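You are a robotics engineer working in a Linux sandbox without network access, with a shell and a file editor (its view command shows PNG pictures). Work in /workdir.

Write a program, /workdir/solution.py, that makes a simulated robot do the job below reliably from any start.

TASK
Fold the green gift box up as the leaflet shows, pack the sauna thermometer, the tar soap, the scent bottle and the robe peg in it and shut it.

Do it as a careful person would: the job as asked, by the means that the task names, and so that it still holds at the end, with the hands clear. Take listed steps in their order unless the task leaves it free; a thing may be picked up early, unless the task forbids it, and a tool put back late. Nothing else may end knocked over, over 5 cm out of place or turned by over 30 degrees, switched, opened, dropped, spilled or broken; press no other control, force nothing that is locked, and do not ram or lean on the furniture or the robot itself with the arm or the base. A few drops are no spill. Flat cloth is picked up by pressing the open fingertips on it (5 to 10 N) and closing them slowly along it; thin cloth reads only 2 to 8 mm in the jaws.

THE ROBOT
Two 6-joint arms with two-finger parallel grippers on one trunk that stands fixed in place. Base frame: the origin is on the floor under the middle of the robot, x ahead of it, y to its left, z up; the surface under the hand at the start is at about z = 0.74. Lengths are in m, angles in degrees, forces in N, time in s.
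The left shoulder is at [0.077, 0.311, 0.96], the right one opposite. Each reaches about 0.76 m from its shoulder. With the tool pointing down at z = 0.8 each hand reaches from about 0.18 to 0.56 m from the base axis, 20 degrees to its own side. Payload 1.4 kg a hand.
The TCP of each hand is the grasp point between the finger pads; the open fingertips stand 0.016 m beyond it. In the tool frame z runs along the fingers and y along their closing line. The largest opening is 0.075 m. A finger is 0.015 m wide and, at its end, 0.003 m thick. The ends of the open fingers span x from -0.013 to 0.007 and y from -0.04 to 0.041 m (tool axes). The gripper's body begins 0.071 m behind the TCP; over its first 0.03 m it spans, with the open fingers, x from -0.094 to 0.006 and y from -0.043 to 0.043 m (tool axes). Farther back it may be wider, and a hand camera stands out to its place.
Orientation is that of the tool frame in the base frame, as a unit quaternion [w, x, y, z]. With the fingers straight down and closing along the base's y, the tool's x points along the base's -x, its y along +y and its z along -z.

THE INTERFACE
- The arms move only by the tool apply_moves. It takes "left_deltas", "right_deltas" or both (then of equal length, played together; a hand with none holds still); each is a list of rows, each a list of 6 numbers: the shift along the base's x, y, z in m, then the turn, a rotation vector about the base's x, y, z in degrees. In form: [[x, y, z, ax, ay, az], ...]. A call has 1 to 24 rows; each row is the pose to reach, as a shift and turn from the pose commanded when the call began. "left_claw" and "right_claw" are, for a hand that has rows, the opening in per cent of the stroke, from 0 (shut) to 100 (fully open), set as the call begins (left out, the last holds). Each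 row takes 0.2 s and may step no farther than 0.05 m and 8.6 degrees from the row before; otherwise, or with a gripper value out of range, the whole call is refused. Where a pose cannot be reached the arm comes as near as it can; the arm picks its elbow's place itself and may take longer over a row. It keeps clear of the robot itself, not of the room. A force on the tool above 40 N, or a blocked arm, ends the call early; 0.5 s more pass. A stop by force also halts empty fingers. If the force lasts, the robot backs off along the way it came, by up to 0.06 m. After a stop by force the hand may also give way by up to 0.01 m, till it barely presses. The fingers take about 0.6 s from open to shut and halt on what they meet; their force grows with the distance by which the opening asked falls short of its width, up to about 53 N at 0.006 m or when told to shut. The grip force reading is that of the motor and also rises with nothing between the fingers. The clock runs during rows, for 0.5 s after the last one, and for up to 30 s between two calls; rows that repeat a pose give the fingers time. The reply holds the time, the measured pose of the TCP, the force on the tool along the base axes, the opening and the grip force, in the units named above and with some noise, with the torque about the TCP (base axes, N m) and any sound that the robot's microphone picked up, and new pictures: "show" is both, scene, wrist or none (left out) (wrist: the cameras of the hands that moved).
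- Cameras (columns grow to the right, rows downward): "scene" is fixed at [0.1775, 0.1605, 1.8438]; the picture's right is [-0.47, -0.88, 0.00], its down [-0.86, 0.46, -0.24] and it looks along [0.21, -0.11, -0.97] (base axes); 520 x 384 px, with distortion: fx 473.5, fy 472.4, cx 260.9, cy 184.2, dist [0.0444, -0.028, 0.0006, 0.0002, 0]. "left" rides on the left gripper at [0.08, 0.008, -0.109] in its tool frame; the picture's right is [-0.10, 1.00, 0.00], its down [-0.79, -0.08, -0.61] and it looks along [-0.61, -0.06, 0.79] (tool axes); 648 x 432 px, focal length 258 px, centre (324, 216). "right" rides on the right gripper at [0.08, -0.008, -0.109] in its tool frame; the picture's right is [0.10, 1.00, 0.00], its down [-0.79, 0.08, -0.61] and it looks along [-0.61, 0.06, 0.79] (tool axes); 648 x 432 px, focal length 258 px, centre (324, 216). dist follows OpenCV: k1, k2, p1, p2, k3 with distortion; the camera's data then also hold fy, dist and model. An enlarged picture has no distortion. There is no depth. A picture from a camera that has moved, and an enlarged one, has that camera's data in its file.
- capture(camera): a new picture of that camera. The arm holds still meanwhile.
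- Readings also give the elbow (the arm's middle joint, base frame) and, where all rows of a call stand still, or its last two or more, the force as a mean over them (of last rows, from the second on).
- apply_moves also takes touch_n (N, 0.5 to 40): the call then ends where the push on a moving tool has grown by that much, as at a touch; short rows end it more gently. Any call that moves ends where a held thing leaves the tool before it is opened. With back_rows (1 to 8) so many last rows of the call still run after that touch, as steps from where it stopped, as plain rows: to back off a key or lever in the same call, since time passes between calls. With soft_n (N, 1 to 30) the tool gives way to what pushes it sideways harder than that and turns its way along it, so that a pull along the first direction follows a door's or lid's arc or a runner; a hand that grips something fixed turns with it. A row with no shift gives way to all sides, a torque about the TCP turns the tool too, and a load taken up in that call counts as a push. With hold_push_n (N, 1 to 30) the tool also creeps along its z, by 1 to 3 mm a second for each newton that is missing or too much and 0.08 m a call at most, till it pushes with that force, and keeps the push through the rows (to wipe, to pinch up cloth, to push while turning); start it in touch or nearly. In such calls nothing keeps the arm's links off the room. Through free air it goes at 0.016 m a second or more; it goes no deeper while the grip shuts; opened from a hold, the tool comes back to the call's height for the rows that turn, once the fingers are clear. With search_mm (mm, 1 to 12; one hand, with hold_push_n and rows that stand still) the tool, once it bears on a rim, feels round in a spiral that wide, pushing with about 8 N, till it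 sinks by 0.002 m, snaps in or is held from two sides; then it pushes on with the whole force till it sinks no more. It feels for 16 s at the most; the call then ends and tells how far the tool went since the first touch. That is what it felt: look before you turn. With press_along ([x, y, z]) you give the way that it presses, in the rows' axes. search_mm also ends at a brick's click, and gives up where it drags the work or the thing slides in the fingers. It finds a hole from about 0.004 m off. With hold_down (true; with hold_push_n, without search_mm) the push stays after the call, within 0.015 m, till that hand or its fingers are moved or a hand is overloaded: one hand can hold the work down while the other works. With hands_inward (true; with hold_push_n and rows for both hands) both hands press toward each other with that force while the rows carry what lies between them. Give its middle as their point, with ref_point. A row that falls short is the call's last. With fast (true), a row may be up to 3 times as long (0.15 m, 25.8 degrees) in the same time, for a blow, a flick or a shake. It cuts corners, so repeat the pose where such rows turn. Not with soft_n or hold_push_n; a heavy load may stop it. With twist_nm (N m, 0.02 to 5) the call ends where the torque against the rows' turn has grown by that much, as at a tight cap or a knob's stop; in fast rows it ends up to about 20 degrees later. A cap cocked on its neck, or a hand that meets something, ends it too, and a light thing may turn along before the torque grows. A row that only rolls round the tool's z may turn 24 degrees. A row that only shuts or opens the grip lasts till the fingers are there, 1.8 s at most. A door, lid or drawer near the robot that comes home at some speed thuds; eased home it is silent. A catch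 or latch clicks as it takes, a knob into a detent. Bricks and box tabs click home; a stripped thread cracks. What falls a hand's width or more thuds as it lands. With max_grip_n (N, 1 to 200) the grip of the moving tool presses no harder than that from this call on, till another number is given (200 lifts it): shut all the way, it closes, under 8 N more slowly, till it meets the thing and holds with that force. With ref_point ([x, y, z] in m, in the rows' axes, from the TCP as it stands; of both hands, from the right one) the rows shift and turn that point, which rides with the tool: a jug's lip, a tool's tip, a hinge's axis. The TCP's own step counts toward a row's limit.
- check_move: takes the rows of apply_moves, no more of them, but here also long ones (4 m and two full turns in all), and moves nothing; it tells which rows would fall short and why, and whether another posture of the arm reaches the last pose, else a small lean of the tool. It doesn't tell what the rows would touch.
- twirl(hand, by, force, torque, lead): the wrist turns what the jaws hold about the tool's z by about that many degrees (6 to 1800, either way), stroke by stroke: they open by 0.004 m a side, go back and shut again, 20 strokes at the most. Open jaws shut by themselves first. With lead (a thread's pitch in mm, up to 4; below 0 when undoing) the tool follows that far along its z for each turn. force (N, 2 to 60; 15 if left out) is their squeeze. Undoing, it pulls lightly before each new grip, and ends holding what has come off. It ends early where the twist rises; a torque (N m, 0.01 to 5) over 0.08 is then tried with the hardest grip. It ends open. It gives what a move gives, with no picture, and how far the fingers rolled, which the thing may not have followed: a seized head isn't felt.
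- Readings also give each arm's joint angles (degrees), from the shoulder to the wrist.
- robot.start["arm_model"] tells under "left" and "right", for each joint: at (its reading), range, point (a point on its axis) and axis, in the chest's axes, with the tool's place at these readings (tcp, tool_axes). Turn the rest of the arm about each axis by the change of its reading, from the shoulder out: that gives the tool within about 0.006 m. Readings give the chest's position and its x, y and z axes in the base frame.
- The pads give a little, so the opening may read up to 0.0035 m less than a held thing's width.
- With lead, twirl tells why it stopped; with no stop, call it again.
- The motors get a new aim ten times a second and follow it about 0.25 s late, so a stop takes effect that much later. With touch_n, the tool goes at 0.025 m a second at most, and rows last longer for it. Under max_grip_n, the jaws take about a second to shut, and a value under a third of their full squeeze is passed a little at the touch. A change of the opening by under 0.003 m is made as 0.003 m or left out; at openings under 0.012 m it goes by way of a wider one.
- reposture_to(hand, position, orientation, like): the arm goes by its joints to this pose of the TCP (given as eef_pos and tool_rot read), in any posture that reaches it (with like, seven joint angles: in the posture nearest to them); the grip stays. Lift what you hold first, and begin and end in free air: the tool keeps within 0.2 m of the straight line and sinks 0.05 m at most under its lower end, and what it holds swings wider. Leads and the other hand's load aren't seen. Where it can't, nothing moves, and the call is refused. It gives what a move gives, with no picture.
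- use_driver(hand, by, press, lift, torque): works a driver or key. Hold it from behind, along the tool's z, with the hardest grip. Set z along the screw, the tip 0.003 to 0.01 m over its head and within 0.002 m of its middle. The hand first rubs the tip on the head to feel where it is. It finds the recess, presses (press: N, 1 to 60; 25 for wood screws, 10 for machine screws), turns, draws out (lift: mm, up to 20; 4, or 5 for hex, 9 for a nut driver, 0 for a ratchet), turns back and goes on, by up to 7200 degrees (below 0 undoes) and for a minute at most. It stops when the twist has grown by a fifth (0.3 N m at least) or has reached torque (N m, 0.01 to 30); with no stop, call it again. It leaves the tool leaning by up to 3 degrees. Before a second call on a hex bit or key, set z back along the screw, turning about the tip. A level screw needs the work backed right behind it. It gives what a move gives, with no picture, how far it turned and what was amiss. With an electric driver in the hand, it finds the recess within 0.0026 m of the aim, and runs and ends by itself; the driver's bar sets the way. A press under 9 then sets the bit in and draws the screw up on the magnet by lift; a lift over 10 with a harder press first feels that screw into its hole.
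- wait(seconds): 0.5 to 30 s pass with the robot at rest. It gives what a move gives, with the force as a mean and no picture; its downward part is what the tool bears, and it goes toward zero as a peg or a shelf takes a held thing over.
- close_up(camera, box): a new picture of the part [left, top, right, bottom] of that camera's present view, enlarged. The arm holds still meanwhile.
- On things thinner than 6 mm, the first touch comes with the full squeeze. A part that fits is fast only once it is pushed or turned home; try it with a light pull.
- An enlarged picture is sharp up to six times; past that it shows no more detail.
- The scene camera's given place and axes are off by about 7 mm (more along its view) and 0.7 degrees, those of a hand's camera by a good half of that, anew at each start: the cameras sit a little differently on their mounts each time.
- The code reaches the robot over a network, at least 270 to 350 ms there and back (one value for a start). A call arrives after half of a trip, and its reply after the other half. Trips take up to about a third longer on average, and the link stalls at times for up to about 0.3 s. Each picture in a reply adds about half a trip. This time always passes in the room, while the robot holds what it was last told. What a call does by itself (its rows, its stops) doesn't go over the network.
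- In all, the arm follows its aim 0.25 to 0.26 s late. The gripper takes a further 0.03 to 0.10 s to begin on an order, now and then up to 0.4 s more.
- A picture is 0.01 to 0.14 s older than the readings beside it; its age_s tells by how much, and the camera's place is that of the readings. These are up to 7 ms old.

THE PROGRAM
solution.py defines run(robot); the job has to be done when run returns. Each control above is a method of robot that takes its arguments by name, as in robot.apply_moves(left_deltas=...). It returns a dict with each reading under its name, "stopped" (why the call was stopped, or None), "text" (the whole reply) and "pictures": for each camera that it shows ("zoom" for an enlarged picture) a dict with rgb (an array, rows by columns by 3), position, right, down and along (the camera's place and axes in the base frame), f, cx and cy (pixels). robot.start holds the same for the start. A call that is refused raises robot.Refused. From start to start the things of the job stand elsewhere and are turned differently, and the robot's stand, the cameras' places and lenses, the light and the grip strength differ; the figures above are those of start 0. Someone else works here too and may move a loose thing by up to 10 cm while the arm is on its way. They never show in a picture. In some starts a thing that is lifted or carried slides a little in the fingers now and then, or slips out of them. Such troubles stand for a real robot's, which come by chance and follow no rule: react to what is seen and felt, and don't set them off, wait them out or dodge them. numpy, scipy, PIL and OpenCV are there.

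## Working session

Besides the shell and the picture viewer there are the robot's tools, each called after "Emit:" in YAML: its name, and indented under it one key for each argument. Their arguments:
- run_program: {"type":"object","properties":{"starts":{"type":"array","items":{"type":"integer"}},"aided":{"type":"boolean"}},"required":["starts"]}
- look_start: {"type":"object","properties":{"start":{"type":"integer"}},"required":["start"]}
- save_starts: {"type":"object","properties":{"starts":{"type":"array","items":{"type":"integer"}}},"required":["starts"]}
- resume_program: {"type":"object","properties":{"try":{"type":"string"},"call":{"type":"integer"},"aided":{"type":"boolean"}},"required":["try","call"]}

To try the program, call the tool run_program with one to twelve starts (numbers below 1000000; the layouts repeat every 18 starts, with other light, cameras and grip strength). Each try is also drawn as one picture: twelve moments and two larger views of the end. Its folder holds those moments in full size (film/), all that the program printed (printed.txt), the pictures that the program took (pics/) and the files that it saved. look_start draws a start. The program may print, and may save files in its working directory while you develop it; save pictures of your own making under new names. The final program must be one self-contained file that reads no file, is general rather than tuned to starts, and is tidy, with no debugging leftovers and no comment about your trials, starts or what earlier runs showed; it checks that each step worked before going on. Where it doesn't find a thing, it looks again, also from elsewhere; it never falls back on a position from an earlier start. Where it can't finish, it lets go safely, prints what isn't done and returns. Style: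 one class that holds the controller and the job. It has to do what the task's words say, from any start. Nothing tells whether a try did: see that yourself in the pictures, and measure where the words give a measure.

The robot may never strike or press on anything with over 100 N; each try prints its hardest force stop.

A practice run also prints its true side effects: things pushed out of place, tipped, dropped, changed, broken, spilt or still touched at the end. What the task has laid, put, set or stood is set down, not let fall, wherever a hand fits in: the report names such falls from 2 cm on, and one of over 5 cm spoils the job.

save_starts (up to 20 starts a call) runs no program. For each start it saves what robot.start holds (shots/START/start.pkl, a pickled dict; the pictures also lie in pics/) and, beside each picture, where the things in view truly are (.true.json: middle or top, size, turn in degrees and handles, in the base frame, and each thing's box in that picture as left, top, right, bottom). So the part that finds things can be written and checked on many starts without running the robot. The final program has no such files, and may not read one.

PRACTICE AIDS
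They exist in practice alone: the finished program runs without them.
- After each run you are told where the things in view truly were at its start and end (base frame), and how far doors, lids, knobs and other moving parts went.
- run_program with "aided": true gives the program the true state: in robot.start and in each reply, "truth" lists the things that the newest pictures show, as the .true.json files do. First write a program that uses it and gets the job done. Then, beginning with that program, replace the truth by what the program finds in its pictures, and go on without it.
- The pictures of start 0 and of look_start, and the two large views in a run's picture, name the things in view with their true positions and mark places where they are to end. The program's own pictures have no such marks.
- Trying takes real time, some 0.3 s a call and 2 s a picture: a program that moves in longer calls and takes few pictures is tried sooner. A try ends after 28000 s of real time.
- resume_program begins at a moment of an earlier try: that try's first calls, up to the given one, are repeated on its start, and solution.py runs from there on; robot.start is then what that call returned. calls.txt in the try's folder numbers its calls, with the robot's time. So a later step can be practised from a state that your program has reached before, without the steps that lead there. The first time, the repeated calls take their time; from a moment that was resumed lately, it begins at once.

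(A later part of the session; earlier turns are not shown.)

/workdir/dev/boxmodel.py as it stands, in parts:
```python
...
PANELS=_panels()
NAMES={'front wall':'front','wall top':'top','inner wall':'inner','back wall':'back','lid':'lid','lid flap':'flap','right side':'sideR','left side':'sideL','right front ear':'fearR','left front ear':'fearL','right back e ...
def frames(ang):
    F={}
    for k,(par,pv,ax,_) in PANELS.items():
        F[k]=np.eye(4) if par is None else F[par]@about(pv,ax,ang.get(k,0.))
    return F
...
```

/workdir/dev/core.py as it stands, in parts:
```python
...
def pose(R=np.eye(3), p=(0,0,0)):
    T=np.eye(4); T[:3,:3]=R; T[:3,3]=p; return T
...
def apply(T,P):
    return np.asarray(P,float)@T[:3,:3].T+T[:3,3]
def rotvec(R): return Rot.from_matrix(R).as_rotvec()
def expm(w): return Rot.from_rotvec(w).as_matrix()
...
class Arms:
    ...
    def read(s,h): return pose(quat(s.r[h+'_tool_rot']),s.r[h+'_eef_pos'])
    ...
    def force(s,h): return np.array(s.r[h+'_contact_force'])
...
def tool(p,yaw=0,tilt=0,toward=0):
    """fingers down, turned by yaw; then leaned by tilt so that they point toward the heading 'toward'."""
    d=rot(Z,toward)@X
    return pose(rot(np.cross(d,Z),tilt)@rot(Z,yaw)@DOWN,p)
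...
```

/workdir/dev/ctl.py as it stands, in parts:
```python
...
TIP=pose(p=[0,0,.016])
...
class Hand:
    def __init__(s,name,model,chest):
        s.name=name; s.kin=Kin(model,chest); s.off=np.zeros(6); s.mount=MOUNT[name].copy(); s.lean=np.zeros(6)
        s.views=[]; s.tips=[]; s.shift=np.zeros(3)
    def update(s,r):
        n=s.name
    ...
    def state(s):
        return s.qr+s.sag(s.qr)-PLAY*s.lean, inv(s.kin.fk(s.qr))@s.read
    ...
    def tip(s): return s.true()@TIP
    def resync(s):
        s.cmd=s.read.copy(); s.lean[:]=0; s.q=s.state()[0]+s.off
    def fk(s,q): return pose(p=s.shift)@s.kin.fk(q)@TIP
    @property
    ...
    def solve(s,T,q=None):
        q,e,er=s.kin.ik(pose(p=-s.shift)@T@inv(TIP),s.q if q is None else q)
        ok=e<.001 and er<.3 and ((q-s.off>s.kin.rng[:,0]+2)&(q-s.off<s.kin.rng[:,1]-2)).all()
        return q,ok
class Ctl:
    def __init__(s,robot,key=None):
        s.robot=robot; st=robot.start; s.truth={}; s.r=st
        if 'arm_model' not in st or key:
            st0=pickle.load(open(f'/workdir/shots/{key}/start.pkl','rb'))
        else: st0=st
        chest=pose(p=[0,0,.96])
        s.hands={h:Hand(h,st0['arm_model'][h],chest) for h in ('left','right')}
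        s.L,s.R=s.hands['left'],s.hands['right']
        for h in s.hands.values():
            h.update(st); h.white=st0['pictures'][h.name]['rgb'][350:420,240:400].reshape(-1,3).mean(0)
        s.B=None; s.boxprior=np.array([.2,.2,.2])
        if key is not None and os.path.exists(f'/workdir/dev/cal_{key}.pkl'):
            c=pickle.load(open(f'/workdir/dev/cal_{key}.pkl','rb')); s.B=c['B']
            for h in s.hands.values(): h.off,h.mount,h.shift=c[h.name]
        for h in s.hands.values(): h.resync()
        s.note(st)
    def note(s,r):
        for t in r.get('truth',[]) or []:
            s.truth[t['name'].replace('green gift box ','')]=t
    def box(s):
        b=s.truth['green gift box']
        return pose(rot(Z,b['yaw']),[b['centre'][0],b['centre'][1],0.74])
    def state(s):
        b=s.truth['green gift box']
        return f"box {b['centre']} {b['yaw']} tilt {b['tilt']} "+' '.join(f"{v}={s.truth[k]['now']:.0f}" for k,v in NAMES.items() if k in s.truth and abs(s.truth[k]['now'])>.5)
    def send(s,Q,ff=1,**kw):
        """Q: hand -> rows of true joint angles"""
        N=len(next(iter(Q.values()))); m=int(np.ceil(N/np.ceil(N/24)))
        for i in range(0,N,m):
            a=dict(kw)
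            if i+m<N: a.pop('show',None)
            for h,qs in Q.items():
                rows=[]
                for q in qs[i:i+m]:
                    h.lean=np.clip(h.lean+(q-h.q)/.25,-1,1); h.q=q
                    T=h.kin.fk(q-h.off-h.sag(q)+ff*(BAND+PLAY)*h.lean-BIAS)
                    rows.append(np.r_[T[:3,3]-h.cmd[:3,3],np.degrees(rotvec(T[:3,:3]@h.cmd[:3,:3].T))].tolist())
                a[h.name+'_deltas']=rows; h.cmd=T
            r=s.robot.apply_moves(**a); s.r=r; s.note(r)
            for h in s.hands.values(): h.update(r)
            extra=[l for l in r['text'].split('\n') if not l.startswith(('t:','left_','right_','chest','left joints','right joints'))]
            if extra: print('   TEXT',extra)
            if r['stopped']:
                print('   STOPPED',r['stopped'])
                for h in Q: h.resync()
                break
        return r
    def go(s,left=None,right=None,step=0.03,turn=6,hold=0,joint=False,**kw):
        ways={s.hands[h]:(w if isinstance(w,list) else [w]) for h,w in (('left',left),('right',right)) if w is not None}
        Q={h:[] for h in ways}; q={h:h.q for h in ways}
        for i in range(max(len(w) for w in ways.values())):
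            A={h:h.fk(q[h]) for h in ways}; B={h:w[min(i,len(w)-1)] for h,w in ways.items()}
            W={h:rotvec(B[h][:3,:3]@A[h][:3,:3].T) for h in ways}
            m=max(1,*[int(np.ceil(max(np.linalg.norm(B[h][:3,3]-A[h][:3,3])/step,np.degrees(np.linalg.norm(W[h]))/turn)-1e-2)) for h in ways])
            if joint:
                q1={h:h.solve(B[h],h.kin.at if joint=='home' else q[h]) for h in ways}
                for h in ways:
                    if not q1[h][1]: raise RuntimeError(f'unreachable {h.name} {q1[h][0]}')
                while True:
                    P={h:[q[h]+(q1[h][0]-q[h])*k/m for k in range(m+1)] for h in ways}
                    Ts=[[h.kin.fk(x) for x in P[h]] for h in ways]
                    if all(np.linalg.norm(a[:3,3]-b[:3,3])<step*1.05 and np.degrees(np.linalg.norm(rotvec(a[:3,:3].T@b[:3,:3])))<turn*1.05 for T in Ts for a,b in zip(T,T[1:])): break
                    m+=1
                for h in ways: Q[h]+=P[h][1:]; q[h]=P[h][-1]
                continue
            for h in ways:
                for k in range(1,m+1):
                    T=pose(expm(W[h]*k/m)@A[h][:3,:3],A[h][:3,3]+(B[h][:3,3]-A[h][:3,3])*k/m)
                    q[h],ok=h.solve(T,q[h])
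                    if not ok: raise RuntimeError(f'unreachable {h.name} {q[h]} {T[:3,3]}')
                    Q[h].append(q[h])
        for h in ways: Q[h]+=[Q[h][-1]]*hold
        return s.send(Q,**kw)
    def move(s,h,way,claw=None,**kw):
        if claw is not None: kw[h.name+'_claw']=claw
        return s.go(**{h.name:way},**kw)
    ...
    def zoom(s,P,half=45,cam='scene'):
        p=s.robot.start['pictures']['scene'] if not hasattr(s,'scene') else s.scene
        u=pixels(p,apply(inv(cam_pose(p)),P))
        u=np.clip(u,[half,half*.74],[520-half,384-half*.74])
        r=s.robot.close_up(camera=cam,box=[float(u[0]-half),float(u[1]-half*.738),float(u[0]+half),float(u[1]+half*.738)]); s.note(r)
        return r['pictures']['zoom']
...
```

```bash
cd /workdir
python3 - <<'EOF'
s=open('dev/ctl.py').read()
s=s.replace("APEX=","KP=np.array([80,80,80,10,10,10.])\nAPEX=",1)
s=s.replace("s.shift=np.zeros(3)\n","s.shift=np.zeros(3); s.F=np.zeros(3)\n",1)
s=s.replace("s.cmd=s.read.copy(); s.lean[:]=0;","s.cmd=s.read.copy(); s.F=np.zeros(3); s.lean[:]=0;")
s=s.replace("    def fk(s,q):","""    def give(s,q,F):
        T,p,a=s.kin.fk(q,True)
        return np.degrees(np.cross(a,(T@TIP)[:3,3]-p)@F/KP)
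    def fk(s,q):""")
s=s.replace("for q in qs[i:i+m]:","for q,F in qs[i:i+m]:").replace("h.q=q\n","h.q=q; h.F=F\n").replace("h.lean-BIAS)","h.lean-BIAS+h.give(q,F))")
a=s.index("    def go(s,"); b=s.index("    def move(s,h")
s=s[:a]+'''    def go(s,left=None,right=None,step=0.03,turn=6,hold=0,joint=False,dF=3,**kw):
        ways={s.hands[h]:(w if isinstance(w,list) else [w]) for h,w in (('left',left),('right',right)) if w is not None}
        ways={h:[(x[0],np.array(x[1],float)) if isinstance(x,tuple) else (x,np.zeros(3)) for x in w] for h,w in ways.items()}
        Q={h:[] for h in ways}; q={h:h.q for h in ways}; F={h:h.F for h in ways}
        for i in range(max(len(w) for w in ways.values())):
            A={h:h.fk(q[h]) for h in ways}; B={h:w[min(i,len(w)-1)][0] for h,w in ways.items()}; G={h:w[min(i,len(w)-1)][1] for h,w in ways.items()}
            W={h:rotvec(B[h][:3,:3]@A[h][:3,:3].T) for h in ways}
            m=max(1,*[int(np.ceil(max(np.linalg.norm(B[h][:3,3]-A[h][:3,3])/step,np.degrees(np.linalg.norm(W[h]))/turn,np.linalg.norm(G[h]-F[h])/dF)-1e-2)) for h in ways])
            if joint:
                q1={h:h.solve(B[h],h.kin.at if joint=='home' else q[h]) for h in ways}
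                for h in ways:
                    if not q1[h][1]: raise RuntimeError(f'unreachable {h.name} {q1[h][0]}')
                while True:
                    P={h:[q[h]+(q1[h][0]-q[h])*k/m for k in range(m+1)] for h in ways}
                    Ts=[[h.kin.fk(x) for x in P[h]] for h in ways]
                    if all(np.linalg.norm(a[:3,3]-b[:3,3])<step*1.05 and np.degrees(np.linalg.norm(rotvec(a[:3,:3].T@b[:3,:3])))<turn*1.05 for T in Ts for a,b in zip(T,T[1:])): break
                    m+=1
                for h in ways: Q[h]+=[(P[h][k],F[h]+(G[h]-F[h])*k/m) for k in range(1,m+1)]; q[h]=P[h][-1]
            else:
              for h in ways:
                for k in range(1,m+1):
                    T=pose(expm(W[h]*k/m)@A[h][:3,:3],A[h][:3,3]+(B[h][:3,3]-A[h][:3,3])*k/m)
                    q[h],ok=h.solve(T,q[h])
                    if not ok: raise RuntimeError(f'unreachable {h.name} {q[h]} {T[:3,3]}')
                    Q[h].append((q[h],F[h]+(G[h]-F[h])*k/m))
            F=G
        for h in ways: Q[h]+=[Q[h][-1]]*hold
        return s.send(Q,**kw)
'''+s[b:]
open('dev/ctl.py','w').write(s)
EOF
cat > dev/x1.py <<'EOF'
import sys; sys.path.insert(0,'/workdir/dev')
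from ctl import *
def run(robot):
    C=Ctl(robot,'0'); L,R=C.L,C.R; B=C.B; yaw=-166
    def W(x,y,z): return apply(B,[x,y,z])
    def V(x,y,z): return B[:3,:3]@[x,y,z]
    def H(z): return tool(W(0.04,.2,z),-60,30,-60)
    C.go(right=tool(W(-.03,.34,.05),14,18,104),right_claw=0,joint=True)
    C.go(left=H(.05),left_claw=0,joint=True)
    C.zoom(W(0,.25,0),70)
    C.move(L,[H(.003),(H(.003),[0,0,-15])],step=.01)
    def T(y,z,t=18): return tool(W(-.04,y,z),14,t,104)
    def rep(tag): 
        p=(apply(inv(B),R.tip[:3,3])*1000).round(1); print(tag,p,(R.force@B[:3,:3]).round(1),C.state())
    for f in (5,10,15):
        C.move(R,[T(.335,.03),T(.335,-.002),(T(.335,-.002),[0,0,-1]),(T(.322,-.002),[0,0,-1])],step=.01)
        C.move(R,(T(.324,-.002),V(0,-f,-1)),step=.004); rep(f'in {f}')
        for z in (.002,.006,.010,.014,.018):
            C.move(R,(T(.324,z),V(0,-f,0)),step=.003); rep(z)
            if C.truth['lid flap']['now']>10: break
        if C.truth['lid flap']['now']>3: break
        C.move(R,T(.335,.03),step=.01)
    C.zoom(W(0,.3,0))
    for a in (30,45,60,75,90):
        r=.03; y=.2827+r*np.cos(np.radians(a))+.003*np.sin(np.radians(a)); z=r*np.sin(np.radians(a))
        C.move(R,T(y,z,25),step=.005); rep(f'to {a}')
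        C.move(R,T(.33,.005,25),step=.01); rep('   back')
    C.zoom(W(0,.3,0))
    C.r=robot.wait(seconds=10); C.note(C.r); rep('10s')
EOF
cp dev/x1.py solution.py
```

```text
(no output)
```

Emit:
run_program:
  starts: [0]
  aided: true

```text
start 0: the program ran to its end; ended at 82 s after 42 calls; force stops 0; side effects: wj box lid is still touched; picture: runs/014_start0/film.png
truly, at the start (base frame, m): green gift box middle [0.347, 0.009, 0.741], turned -166.0 degrees; sauna thermometer middle [0.52, 0.206, 0.752], turned 115.0 degrees; green gift box inside top [0.348, 0.008, 0.743], turned -166.0 degrees; tar soap middle [0.466, 0.365, 0.752], turned -55.0 degrees; scent bottle middle [0.255, -0.38, 0.752], turned -120.0 degrees; robe peg middle [0.385, -0.379, 0.755], turned 104.0 degrees; green gift box lid middle [0.396, -0.191, 0.741], turned to 0.0 degrees (shut 90.0, open 0.0); green gift box right lid wing middle [0.285, -0.222, 0.741], turned to 0.0 degrees (shut 90.0, open 0.0); green gift box back wall middle [0.372, -0.094, 0.741], turned to -0.0 degrees (shut 90.0, open 0.0); green gift box right back ear middle [0.25, -0.123, 0.741], turned to 0.0 degrees (shut 90.0, open 0.0); green gift box lid flap middle [0.419, -0.284, 0.741], turned to 0.0 degrees (shut 90.0, open 0.0); green gift box left lid wing middle [0.509, -0.167, 0.741], turned to 0.0 degrees (shut 90.0, open 0.0); green gift box left back ear middle [0.494, -0.063, 0.741], turned to 0.0 degrees (shut 90.0, open 0.0); green gift box right side middle [0.225, -0.021, 0.741], turned to 0.0 degrees (shut 90.0, open 0.0); green gift box left side middle [0.469, 0.039, 0.741], turned to 0.0 degrees (shut 90.0, open 0.0); green gift box front wall middle [0.322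, 0.112, 0.741], turned to -0.0 degrees (shut 90.0, open 0.0)
truly, at the end (base frame, m): green gift box middle [0.337, 0.013, 0.742], turned -164.0 degrees; sauna thermometer middle [0.52, 0.206, 0.752], turned 115.0 degrees; green gift box inside top [0.337, 0.012, 0.743], turned -164.0 degrees; tar soap middle [0.466, 0.365, 0.752], turned -55.0 degrees; scent bottle middle [0.255, -0.38, 0.752], turned -120.0 degrees; robe peg middle [0.385, -0.379, 0.755], turned 104.0 degrees; green gift box lid middle [0.395, -0.185, 0.741], turned to 0.1 degrees (shut 90.0, open 0.0); green gift box lid flap middle [0.423, -0.277, 0.741], turned to 0.1 degrees (shut 90.0, open 0.0); green gift box right lid wing middle [0.286, -0.22, 0.742], turned to 0.4 degrees (shut 90.0, open 0.0); green gift box back wall middle [0.367, -0.088, 0.741], turned to -0.1 degrees (shut 90.0, open 0.0); green gift box right back ear middle [0.247, -0.123, 0.742], turned to 0.0 degrees (shut 90.0, open 0.0); green gift box left lid wing middle [0.507, -0.155, 0.742], turned to 0.1 degrees (shut 90.0, open 0.0); green gift box left back ear middle [0.487, -0.052, 0.742], turned to -0.0 degrees (shut 90.0, open 0.0); green gift box right side middle [0.216, -0.022, 0.742], turned to 0.0 degrees (shut 90.0, open 0.0); green gift box left side middle [0.458, 0.049, 0.742], turned to -0.0 degrees (shut 90.0, open 0.0); green gift box front wall middle [0.307, 0.115, 0.742], turned to 0.0 degrees (shut 90.0, open 0.0)
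truly, parts that move: green gift box lid turns from 90 (shut) to 0 (open) degrees: 0 at the start, 0 to 0.1 on the way, 0.1 at the end; green gift box right lid wing turns from 90 (shut) to 0 (open) degrees: 0 at the start, 0 to 0.4 on the way, 0.4 at the end; green gift box back wall turns from 90 (shut) to 0 (open) degrees: -0 at the start, -0.1 to -0 on the way, -0.1 at the end; green gift box right back ear turns from 90 (shut) to 0 (open) degrees: 0 at the start, 0 to 0 on the way, 0 at the end; green gift box lid flap turns from 90 (shut) to 0 (open) degrees: 0 at the start, 0 to 7.2 on the way, 0.1 at the end; green gift box left lid wing turns from 90 (shut) to 0 (open) degrees: 0 at the start, 0 to 0.1 on the way, 0.1 at the end; green gift box left back ear turns from 90 (shut) to 0 (open) degrees: 0 at the start, 0 to 0 on the way, -0 at the end; green gift box right side turns from 90 (shut) to 0 (open) degrees: 0 at the start, 0 to 0 on the way, 0 at the end
in 5 [-40.8 322.3  -1.3] [1.1 3.4 0.2] box [0.347, 0.009, 0.742] -166.0 tilt 0 
0.002 [-40.6 322.3   0.4] [-0.7  4.  -1.8] box [0.347, 0.009, 0.742] -166.0 tilt 0 flap=2
0.006 [-34.8 297.9  11. ] [-4.5  1.9 -3. ] box [0.347, 0.009, 0.742] -166.0 tilt 0 flap=1
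0.01 [-36.1 296.6  15.5] [-3.1  1.4 -2. ] box [0.347, 0.009, 0.742] -166.0 tilt 0 flap=1
0.014 [-35.2 296.7  19.3] [-1.8  0.6 -2.3] box [0.347, 0.009, 0.742] -166.0 tilt 0 flap=1
0.018 [-34.  296.8  22.6] [-0.   0.4 -2.9] box [0.347, 0.009, 0.742] -166.0 tilt 0 flap=1
in 10 [-41.3 318.1  -0.7] [ 2.   7.1 -0.3] box [0.345, 0.01, 0.742] -166.0 tilt 0 flap=1
0.002 [-41.9 317.9   1.2] [ 0.2  8.1 -3.1] box [0.344, 0.01, 0.742] -166.0 tilt 0 flap=4
0.006 [-42.6 317.4   3.9] [-2.3  8.4 -3.6] box [0.344, 0.011, 0.742] -165.0 tilt 0 flap=7
0.01 [-32.2 270.4  22.1] [-0.9 -0.7 -1.4] box [0.343, 0.011, 0.742] -165.0 tilt 0 
0.014 [-31.  269.7  25.5] [-2.5  1.3 -1.9] box [0.343, 0.011, 0.742] -165.0 tilt 0 
0.018 [-30.3 269.7  29.6] [-2.9  0.8 -1.8] box [0.343, 0.011, 0.742] -165.0 tilt 0 
in 15 [-30.  245.1  20.1] [ 0.3 -0.3  2.1] box [0.337, 0.013, 0.742] -164.0 tilt 0 
0.002 [-22.8 242.5  24.8] [ 0.6  0.3 -1.4] box [0.337, 0.013, 0.742] -164.0 tilt 0 
0.006 [-23.8 242.2  26.8] [ 0.9  0.2 -0.8] box [0.337, 0.013, 0.742] -164.0 tilt 0 
0.01 [-23.5 241.8  29.2] [-1.8  1.3 -1.9] box [0.337, 0.013, 0.742] -164.0 tilt 0 
0.014 [-23.1 242.1  33.6] [ 1.2 -0.5 -1.7] box [0.337, 0.013, 0.742] -164.0 tilt 0 
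0.018 [-23.6 242.2  37.2] [-1.7  0.2 -0.9] box [0.337, 0.013, 0.742] -164.0 tilt 0 
to 30 [-39.9 310.3  15.2] [-0.8 -0.2  0.8] box [0.337, 0.013, 0.742] -164.0 tilt 0 
   back [-40.3 329.8   6.1] [ 4.9 -3.5  0.6] box [0.337, 0.013, 0.742] -164.0 tilt 0 
to 45 [-39.8 306.   21.8] [-5.4  2.9 -1.9] box [0.337, 0.013, 0.742] -164.0 tilt 0 
   back [-38.7 329.8   5.1] [ 4.5 -3.   0.4] box [0.337, 0.013, 0.742] -164.0 tilt 0 
to 60 [-40.2 299.6  26.4] [-4.   2.1 -0.5] box [0.337, 0.013, 0.742] -164.0 tilt 0 
   back [-38.9 329.8   6.4] [ 0.8 -0.8 -0.1] box [0.337, 0.013, 0.742] -164.0 tilt 0 
to 75 [-40.1 293.4  29.3] [-4.3  2.9 -1.5] box [0.337, 0.013, 0.742] -164.0 tilt 0 
   back [-39.1 330.    5.6] [ 6.2 -3.9  1.7] box [0.337, 0.013, 0.742] -164.0 tilt 0 
to 90 [-40.6 285.1  30.1] [-4.4  2.4 -2.7] box [0.337, 0.013, 0.742] -164.0 tilt 0 
   back [-39.8 329.7   5.4] [ 5.3 -3.3  0.3] box [0.337, 0.013, 0.742] -164.0 tilt 0 
10s [-39.8 329.7   5.4] [ 5.3 -3.3  0.3] box [0.337, 0.013, 0.742] -164.0 tilt 0
```

```bash
cd /workdir; cat >> dev/ctl.py <<'EOF'
    def tbox(s):
        """box pose from the truth: least squares over the pivots seen lately"""
        b=s.truth['green gift box']; B=s.box()
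        T=s.r.get('truth') or []
        fresh={t['name'].replace('green gift box ',''):t for t in T}
        ang={v:s.truth[k]['now'] for k,v in NAMES.items() if k in s.truth}; F=frames(ang)
        P=[[0,0]];Q=[b['centre'][:2]]
        for k,v in NAMES.items():
            if k in fresh and v in ('front','back','sideL','sideR','lid','flap','top','inner'):
                P.append(apply(F[v],PANELS[v][1])[:2]); Q.append(fresh[k]['pivot'][:2])
        P=np.array(P);Q=np.array(Q)
        if len(P)<3: return B
        p=P-P.mean(0);q=Q-Q.mean(0); a=np.degrees(np.arctan2((p[:,0]*q[:,1]-p[:,1]*q[:,0]).sum(),(p*q).sum()))
        R=rot(Z,a); t=Q.mean(0)-R[:2,:2]@P.mean(0)
        return pose(R,[t[0],t[1],.74])
EOF
cat > dev/x1.py <<'EOF'
import sys; sys.path.insert(0,'/workdir/dev')
from ctl import *
def run(robot):
    C=Ctl(robot,'0'); L,R=C.L,C.R
    def W(x,y,z): return apply(C.B,[x,y,z])
    def V(x,y,z): return C.B[:3,:3]@[x,y,z]
    H0=tool(W(0.04,.2,.003),-60,30,-60)
    C.go(right=tool(W(-.03,.34,.05),14,18,104),right_claw=0,joint=True)
    C.go(left=pose(p=[0,0,.05])@H0,left_claw=0,joint=True)
    C.zoom(W(0,.25,0),70)
    C.move(L,[H0,(H0,[0,0,-20])],step=.01)
    def rep(tag): 
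        p=(apply(inv(C.B),R.tip[:3,3])*1000).round(1); print(tag,p,(R.force@C.B[:3,:3]).round(1),C.state())
    for claw,t,f in ((0,15,6),(100,10,6),(100,20,6),(0,15,9),(100,10,9),(100,0,9)):
        C.B=C.tbox(); O=pose(p=[0,-.0375*claw/100,0])
        def T(y,z,t=t): return tool(W(-.04,y,z),14,t,104)@inv(O)
        C.move(R,T(.332,.03),claw=claw)
        C.move(R,[T(.332,-.002),(T(.332,-.002),[0,0,-1]),(T(.322,-.002),[0,0,-1]),(T(.324,-.002),V(0,-f,-4))],step=.01)
        rep(f'in {claw} {t} {f}')
        C.move(R,[(T(.322,.012),V(0,-f,1)),(T(.315,.022),V(0,-f*.6,1)),T(.303,.025)],step=.02,dF=6); rep('   up')
        if C.truth['lid flap']['now']>10: break
        C.move(R,T(.335,.03),step=.01)
    C.zoom(W(0,.3,0))
    if C.truth['lid flap']['now']<10: return
    C.B=C.tbox()
    for a in (45,60,75,90,110):
        r=.025; y=.2827+r*np.cos(np.radians(a))+.003*np.sin(np.radians(a)); z=r*np.sin(np.radians(a))
        C.move(R,T(y,z,30),step=.005); rep(f'to {a}')
        C.move(R,T(.33,.005,30),step=.01); rep('   back')
    C.zoom(W(0,.3,0))
    C.r=robot.wait(seconds=10); C.note(C.r); rep('10s')
EOF
cp dev/x1.py solution.py
```

```text
(no output)
```

Emit:
run_program:
  starts: [0]
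  aided: true

```text
start 0: the program ran to its end; ended at 58 s after 30 calls; force stops 0; side effects: wj box lid is still touched; picture: runs/015_start0/film.png
truly, at the start (base frame, m): green gift box middle [0.347, 0.009, 0.741], turned -166.0 degrees; sauna thermometer middle [0.52, 0.206, 0.752], turned 115.0 degrees; green gift box inside top [0.348, 0.008, 0.743], turned -166.0 degrees; tar soap middle [0.466, 0.365, 0.752], turned -55.0 degrees; scent bottle middle [0.255, -0.38, 0.752], turned -120.0 degrees; robe peg middle [0.385, -0.379, 0.755], turned 104.0 degrees; green gift box lid middle [0.396, -0.191, 0.741], turned to 0.0 degrees (shut 90.0, open 0.0); green gift box right lid wing middle [0.285, -0.222, 0.741], turned to 0.0 degrees (shut 90.0, open 0.0); green gift box back wall middle [0.372, -0.094, 0.741], turned to -0.0 degrees (shut 90.0, open 0.0); green gift box right back ear middle [0.25, -0.123, 0.741], turned to 0.0 degrees (shut 90.0, open 0.0); green gift box lid flap middle [0.419, -0.284, 0.741], turned to 0.0 degrees (shut 90.0, open 0.0); green gift box left lid wing middle [0.509, -0.167, 0.741], turned to 0.0 degrees (shut 90.0, open 0.0); green gift box left back ear middle [0.494, -0.063, 0.741], turned to 0.0 degrees (shut 90.0, open 0.0); green gift box right side middle [0.225, -0.021, 0.741], turned to 0.0 degrees (shut 90.0, open 0.0); green gift box left side middle [0.469, 0.039, 0.741], turned to 0.0 degrees (shut 90.0, open 0.0); green gift box front wall middle [0.322, 0.112, 0.741], turned to -0.0 degrees (shut 90.0, open 0.0)
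truly, at the end (base frame, m): green gift box middle [0.292, 0.04, 0.741], turned -155.0 degrees; sauna thermometer middle [0.52, 0.206, 0.752], turned 115.0 degrees; green gift box inside top [0.293, 0.039, 0.743], turned -155.0 degrees; tar soap middle [0.466, 0.365, 0.752], turned -55.0 degrees; scent bottle middle [0.255, -0.38, 0.752], turned -120.0 degrees; robe peg middle [0.385, -0.379, 0.755], turned 104.0 degrees; green gift box lid middle [0.378, -0.147, 0.741], turned to 0.0 degrees (shut 90.0, open 0.0); green gift box lid flap middle [0.418, -0.234, 0.741], turned to -0.0 degrees (shut 90.0, open 0.0); green gift box right lid wing middle [0.275, -0.198, 0.742], turned to 0.2 degrees (shut 90.0, open 0.0); green gift box left lid wing middle [0.484, -0.102, 0.742], turned to 0.1 degrees (shut 90.0, open 0.0); green gift box back wall middle [0.336, -0.056, 0.741], turned to -0.0 degrees (shut 90.0, open 0.0); green gift box right back ear middle [0.222, -0.108, 0.742], turned to 0.0 degrees (shut 90.0, open 0.0); green gift box left back ear middle [0.45, -0.003, 0.742], turned to 0.0 degrees (shut 90.0, open 0.0); green gift box left side middle [0.406, 0.093, 0.742], turned to 0.0 degrees (shut 90.0, open 0.0); green gift box front wall middle [0.248, 0.136, 0.741], turned to -0.0 degrees (shut 90.0, open 0.0); leaflet middle [0.702, 0.061, 0.873], turned -97.0 degrees
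truly, parts that move: green gift box lid turns from 90 (shut) to 0 (open) degrees: 0 at the start, 0 to 0.1 on the way, 0 at the end; green gift box right lid wing turns from 90 (shut) to 0 (open) degrees: 0 at the start, 0 to 0.2 on the way, 0.2 at the end; green gift box back wall turns from 90 (shut) to 0 (open) degrees: -0 at the start, -0.1 to -0 on the way, -0 at the end; green gift box right back ear turns from 90 (shut) to 0 (open) degrees: 0 at the start, 0 to 0 on the way, 0 at the end; green gift box lid flap turns from 90 (shut) to 0 (open) degrees: 0 at the start, -0.1 to 1.3 on the way, -0 at the end; green gift box left lid wing turns from 90 (shut) to 0 (open) degrees: 0 at the start, 0 to 0.1 on the way, 0.1 at the end; green gift box left back ear turns from 90 (shut) to 0 (open) degrees: 0 at the start, 0 to 0 on the way, 0 at the end; green gift box right side turns from 90 (shut) to 0 (open) degrees: 0 at the start, 0 to 0 on the way, 0 at the end
   TEXT ['stops so far: 1', 'stopped in row 12 (left hand): the arm was blocked (hand on something outside); the commanded pose is now the measured one']
   STOPPED stopped in row 12 (left hand): the arm was blocked (hand on something outside); the commanded pose is now the measured one
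   TEXT ['stops so far: 1']
   TEXT ['stops so far: 1']
in 0 15 6 [-38.7 319.8  -1. ] [-3.9  4.2 -1. ] box [0.345, 0.01, 0.742] -166.0 tilt 0 
   TEXT ['stops so far: 1']
   up [-40.4 302.4  30.7] [-4.1  0.9 -0.5] box [0.342, 0.011, 0.742] -165.0 tilt 0 
   TEXT ['stops so far: 1']
   TEXT ['stops so far: 1']
   TEXT ['stops so far: 1']
in 100 10 6 [-39.1 282.    5.8] [-2.4  5.  -0.3] box [0.34, 0.012, 0.742] -164.0 tilt 0 
   TEXT ['stops so far: 1']
   up [-39.3 265.9  37.9] [-6.7  1.9 -1.1] box [0.339, 0.012, 0.742] -164.0 tilt 0 flap=1
   TEXT ['stops so far: 1']
   TEXT ['stops so far: 1']
   TEXT ['stops so far: 1']
in 100 20 6 [-39.4 284.8  11.7] [1.6 3.6 2.3] box [0.338, 0.013, 0.742] -164.0 tilt 0 flap=1
   TEXT ['stops so far: 1']
   up [-42.1 265.3  43.4] [-2.2  1.3 -1.6] box [0.334, 0.014, 0.742] -163.0 tilt 0 
   TEXT ['stops so far: 1']
   TEXT ['stops so far: 1']
   TEXT ['stops so far: 1']
in 0 15 9 [-35.8 284.2   5.9] [-0.1 -0.8  2.2] box [0.319, 0.02, 0.742] -159.0 tilt 0 
   TEXT ['stops so far: 1']
   up [-40.7 302.3  31.1] [-1.6  0.6  0.1] box [0.319, 0.02, 0.742] -159.0 tilt 0 
   TEXT ['stops so far: 1']
   TEXT ['stops so far: 1']
   TEXT ['stops so far: 1']
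in 100 10 9 [-41.9 280.2   5.1] [0.3 6.2 2.2] box [0.315, 0.021, 0.742] -158.0 tilt 0 
   TEXT ['stops so far: 1']
   up [-44.2 265.9  37.3] [-2.   0.2 -0.8] box [0.302, 0.025, 0.742] -156.0 tilt 0 flap=1
   TEXT ['stops so far: 1']
   TEXT ['stops so far: 1']
   TEXT ['stops so far: 1']
in 100 0 9 [-45.  262.4   3.3] [-4.2  4.6  1.9] box [0.293, 0.039, 0.742] -155.0 tilt 0 
   TEXT ['right hand out of reach, approached as far as the arm can: row 2 (row 2: the arm would meet the other arm; short by 0.016 m and 4.0 degrees)', 'stops so far: 1']
   up [-44.7 256.5   8.4] [ 0.7  3.7 -5.2] box [0.292, 0.04, 0.742] -155.0 tilt 0 
   TEXT ['stops so far: 1']
```

```bash
cd /workdir; ls; ls dev runs tools; wc -l dev/*.py
```

```text
dev
pics
runs
shots
solution.py
start0
tools
view
dev:
__pycache__
boxmodel.py
cal1.py
cal2.py
cal3.py
cal4.py
cal_0.pkl
core.py
ctl.py
tips.py
x1.py
x_cal.py

runs:
002_start0
003_start0
004_start0
005_start0
006_start0
007_start0
008_start0
009_start0
010_start0
011_start0
012_start0
013_start0
014_start0
015_start0

tools:
last.sh
montage.py
rect.py
  109 dev/boxmodel.py
   16 dev/cal1.py
   34 dev/cal2.py
   11 dev/cal3.py
   28 dev/cal4.py
  119 dev/core.py
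  177 dev/ctl.py
   23 dev/tips.py
   31 dev/x1.py
   33 dev/x_cal.py
  581 total
```

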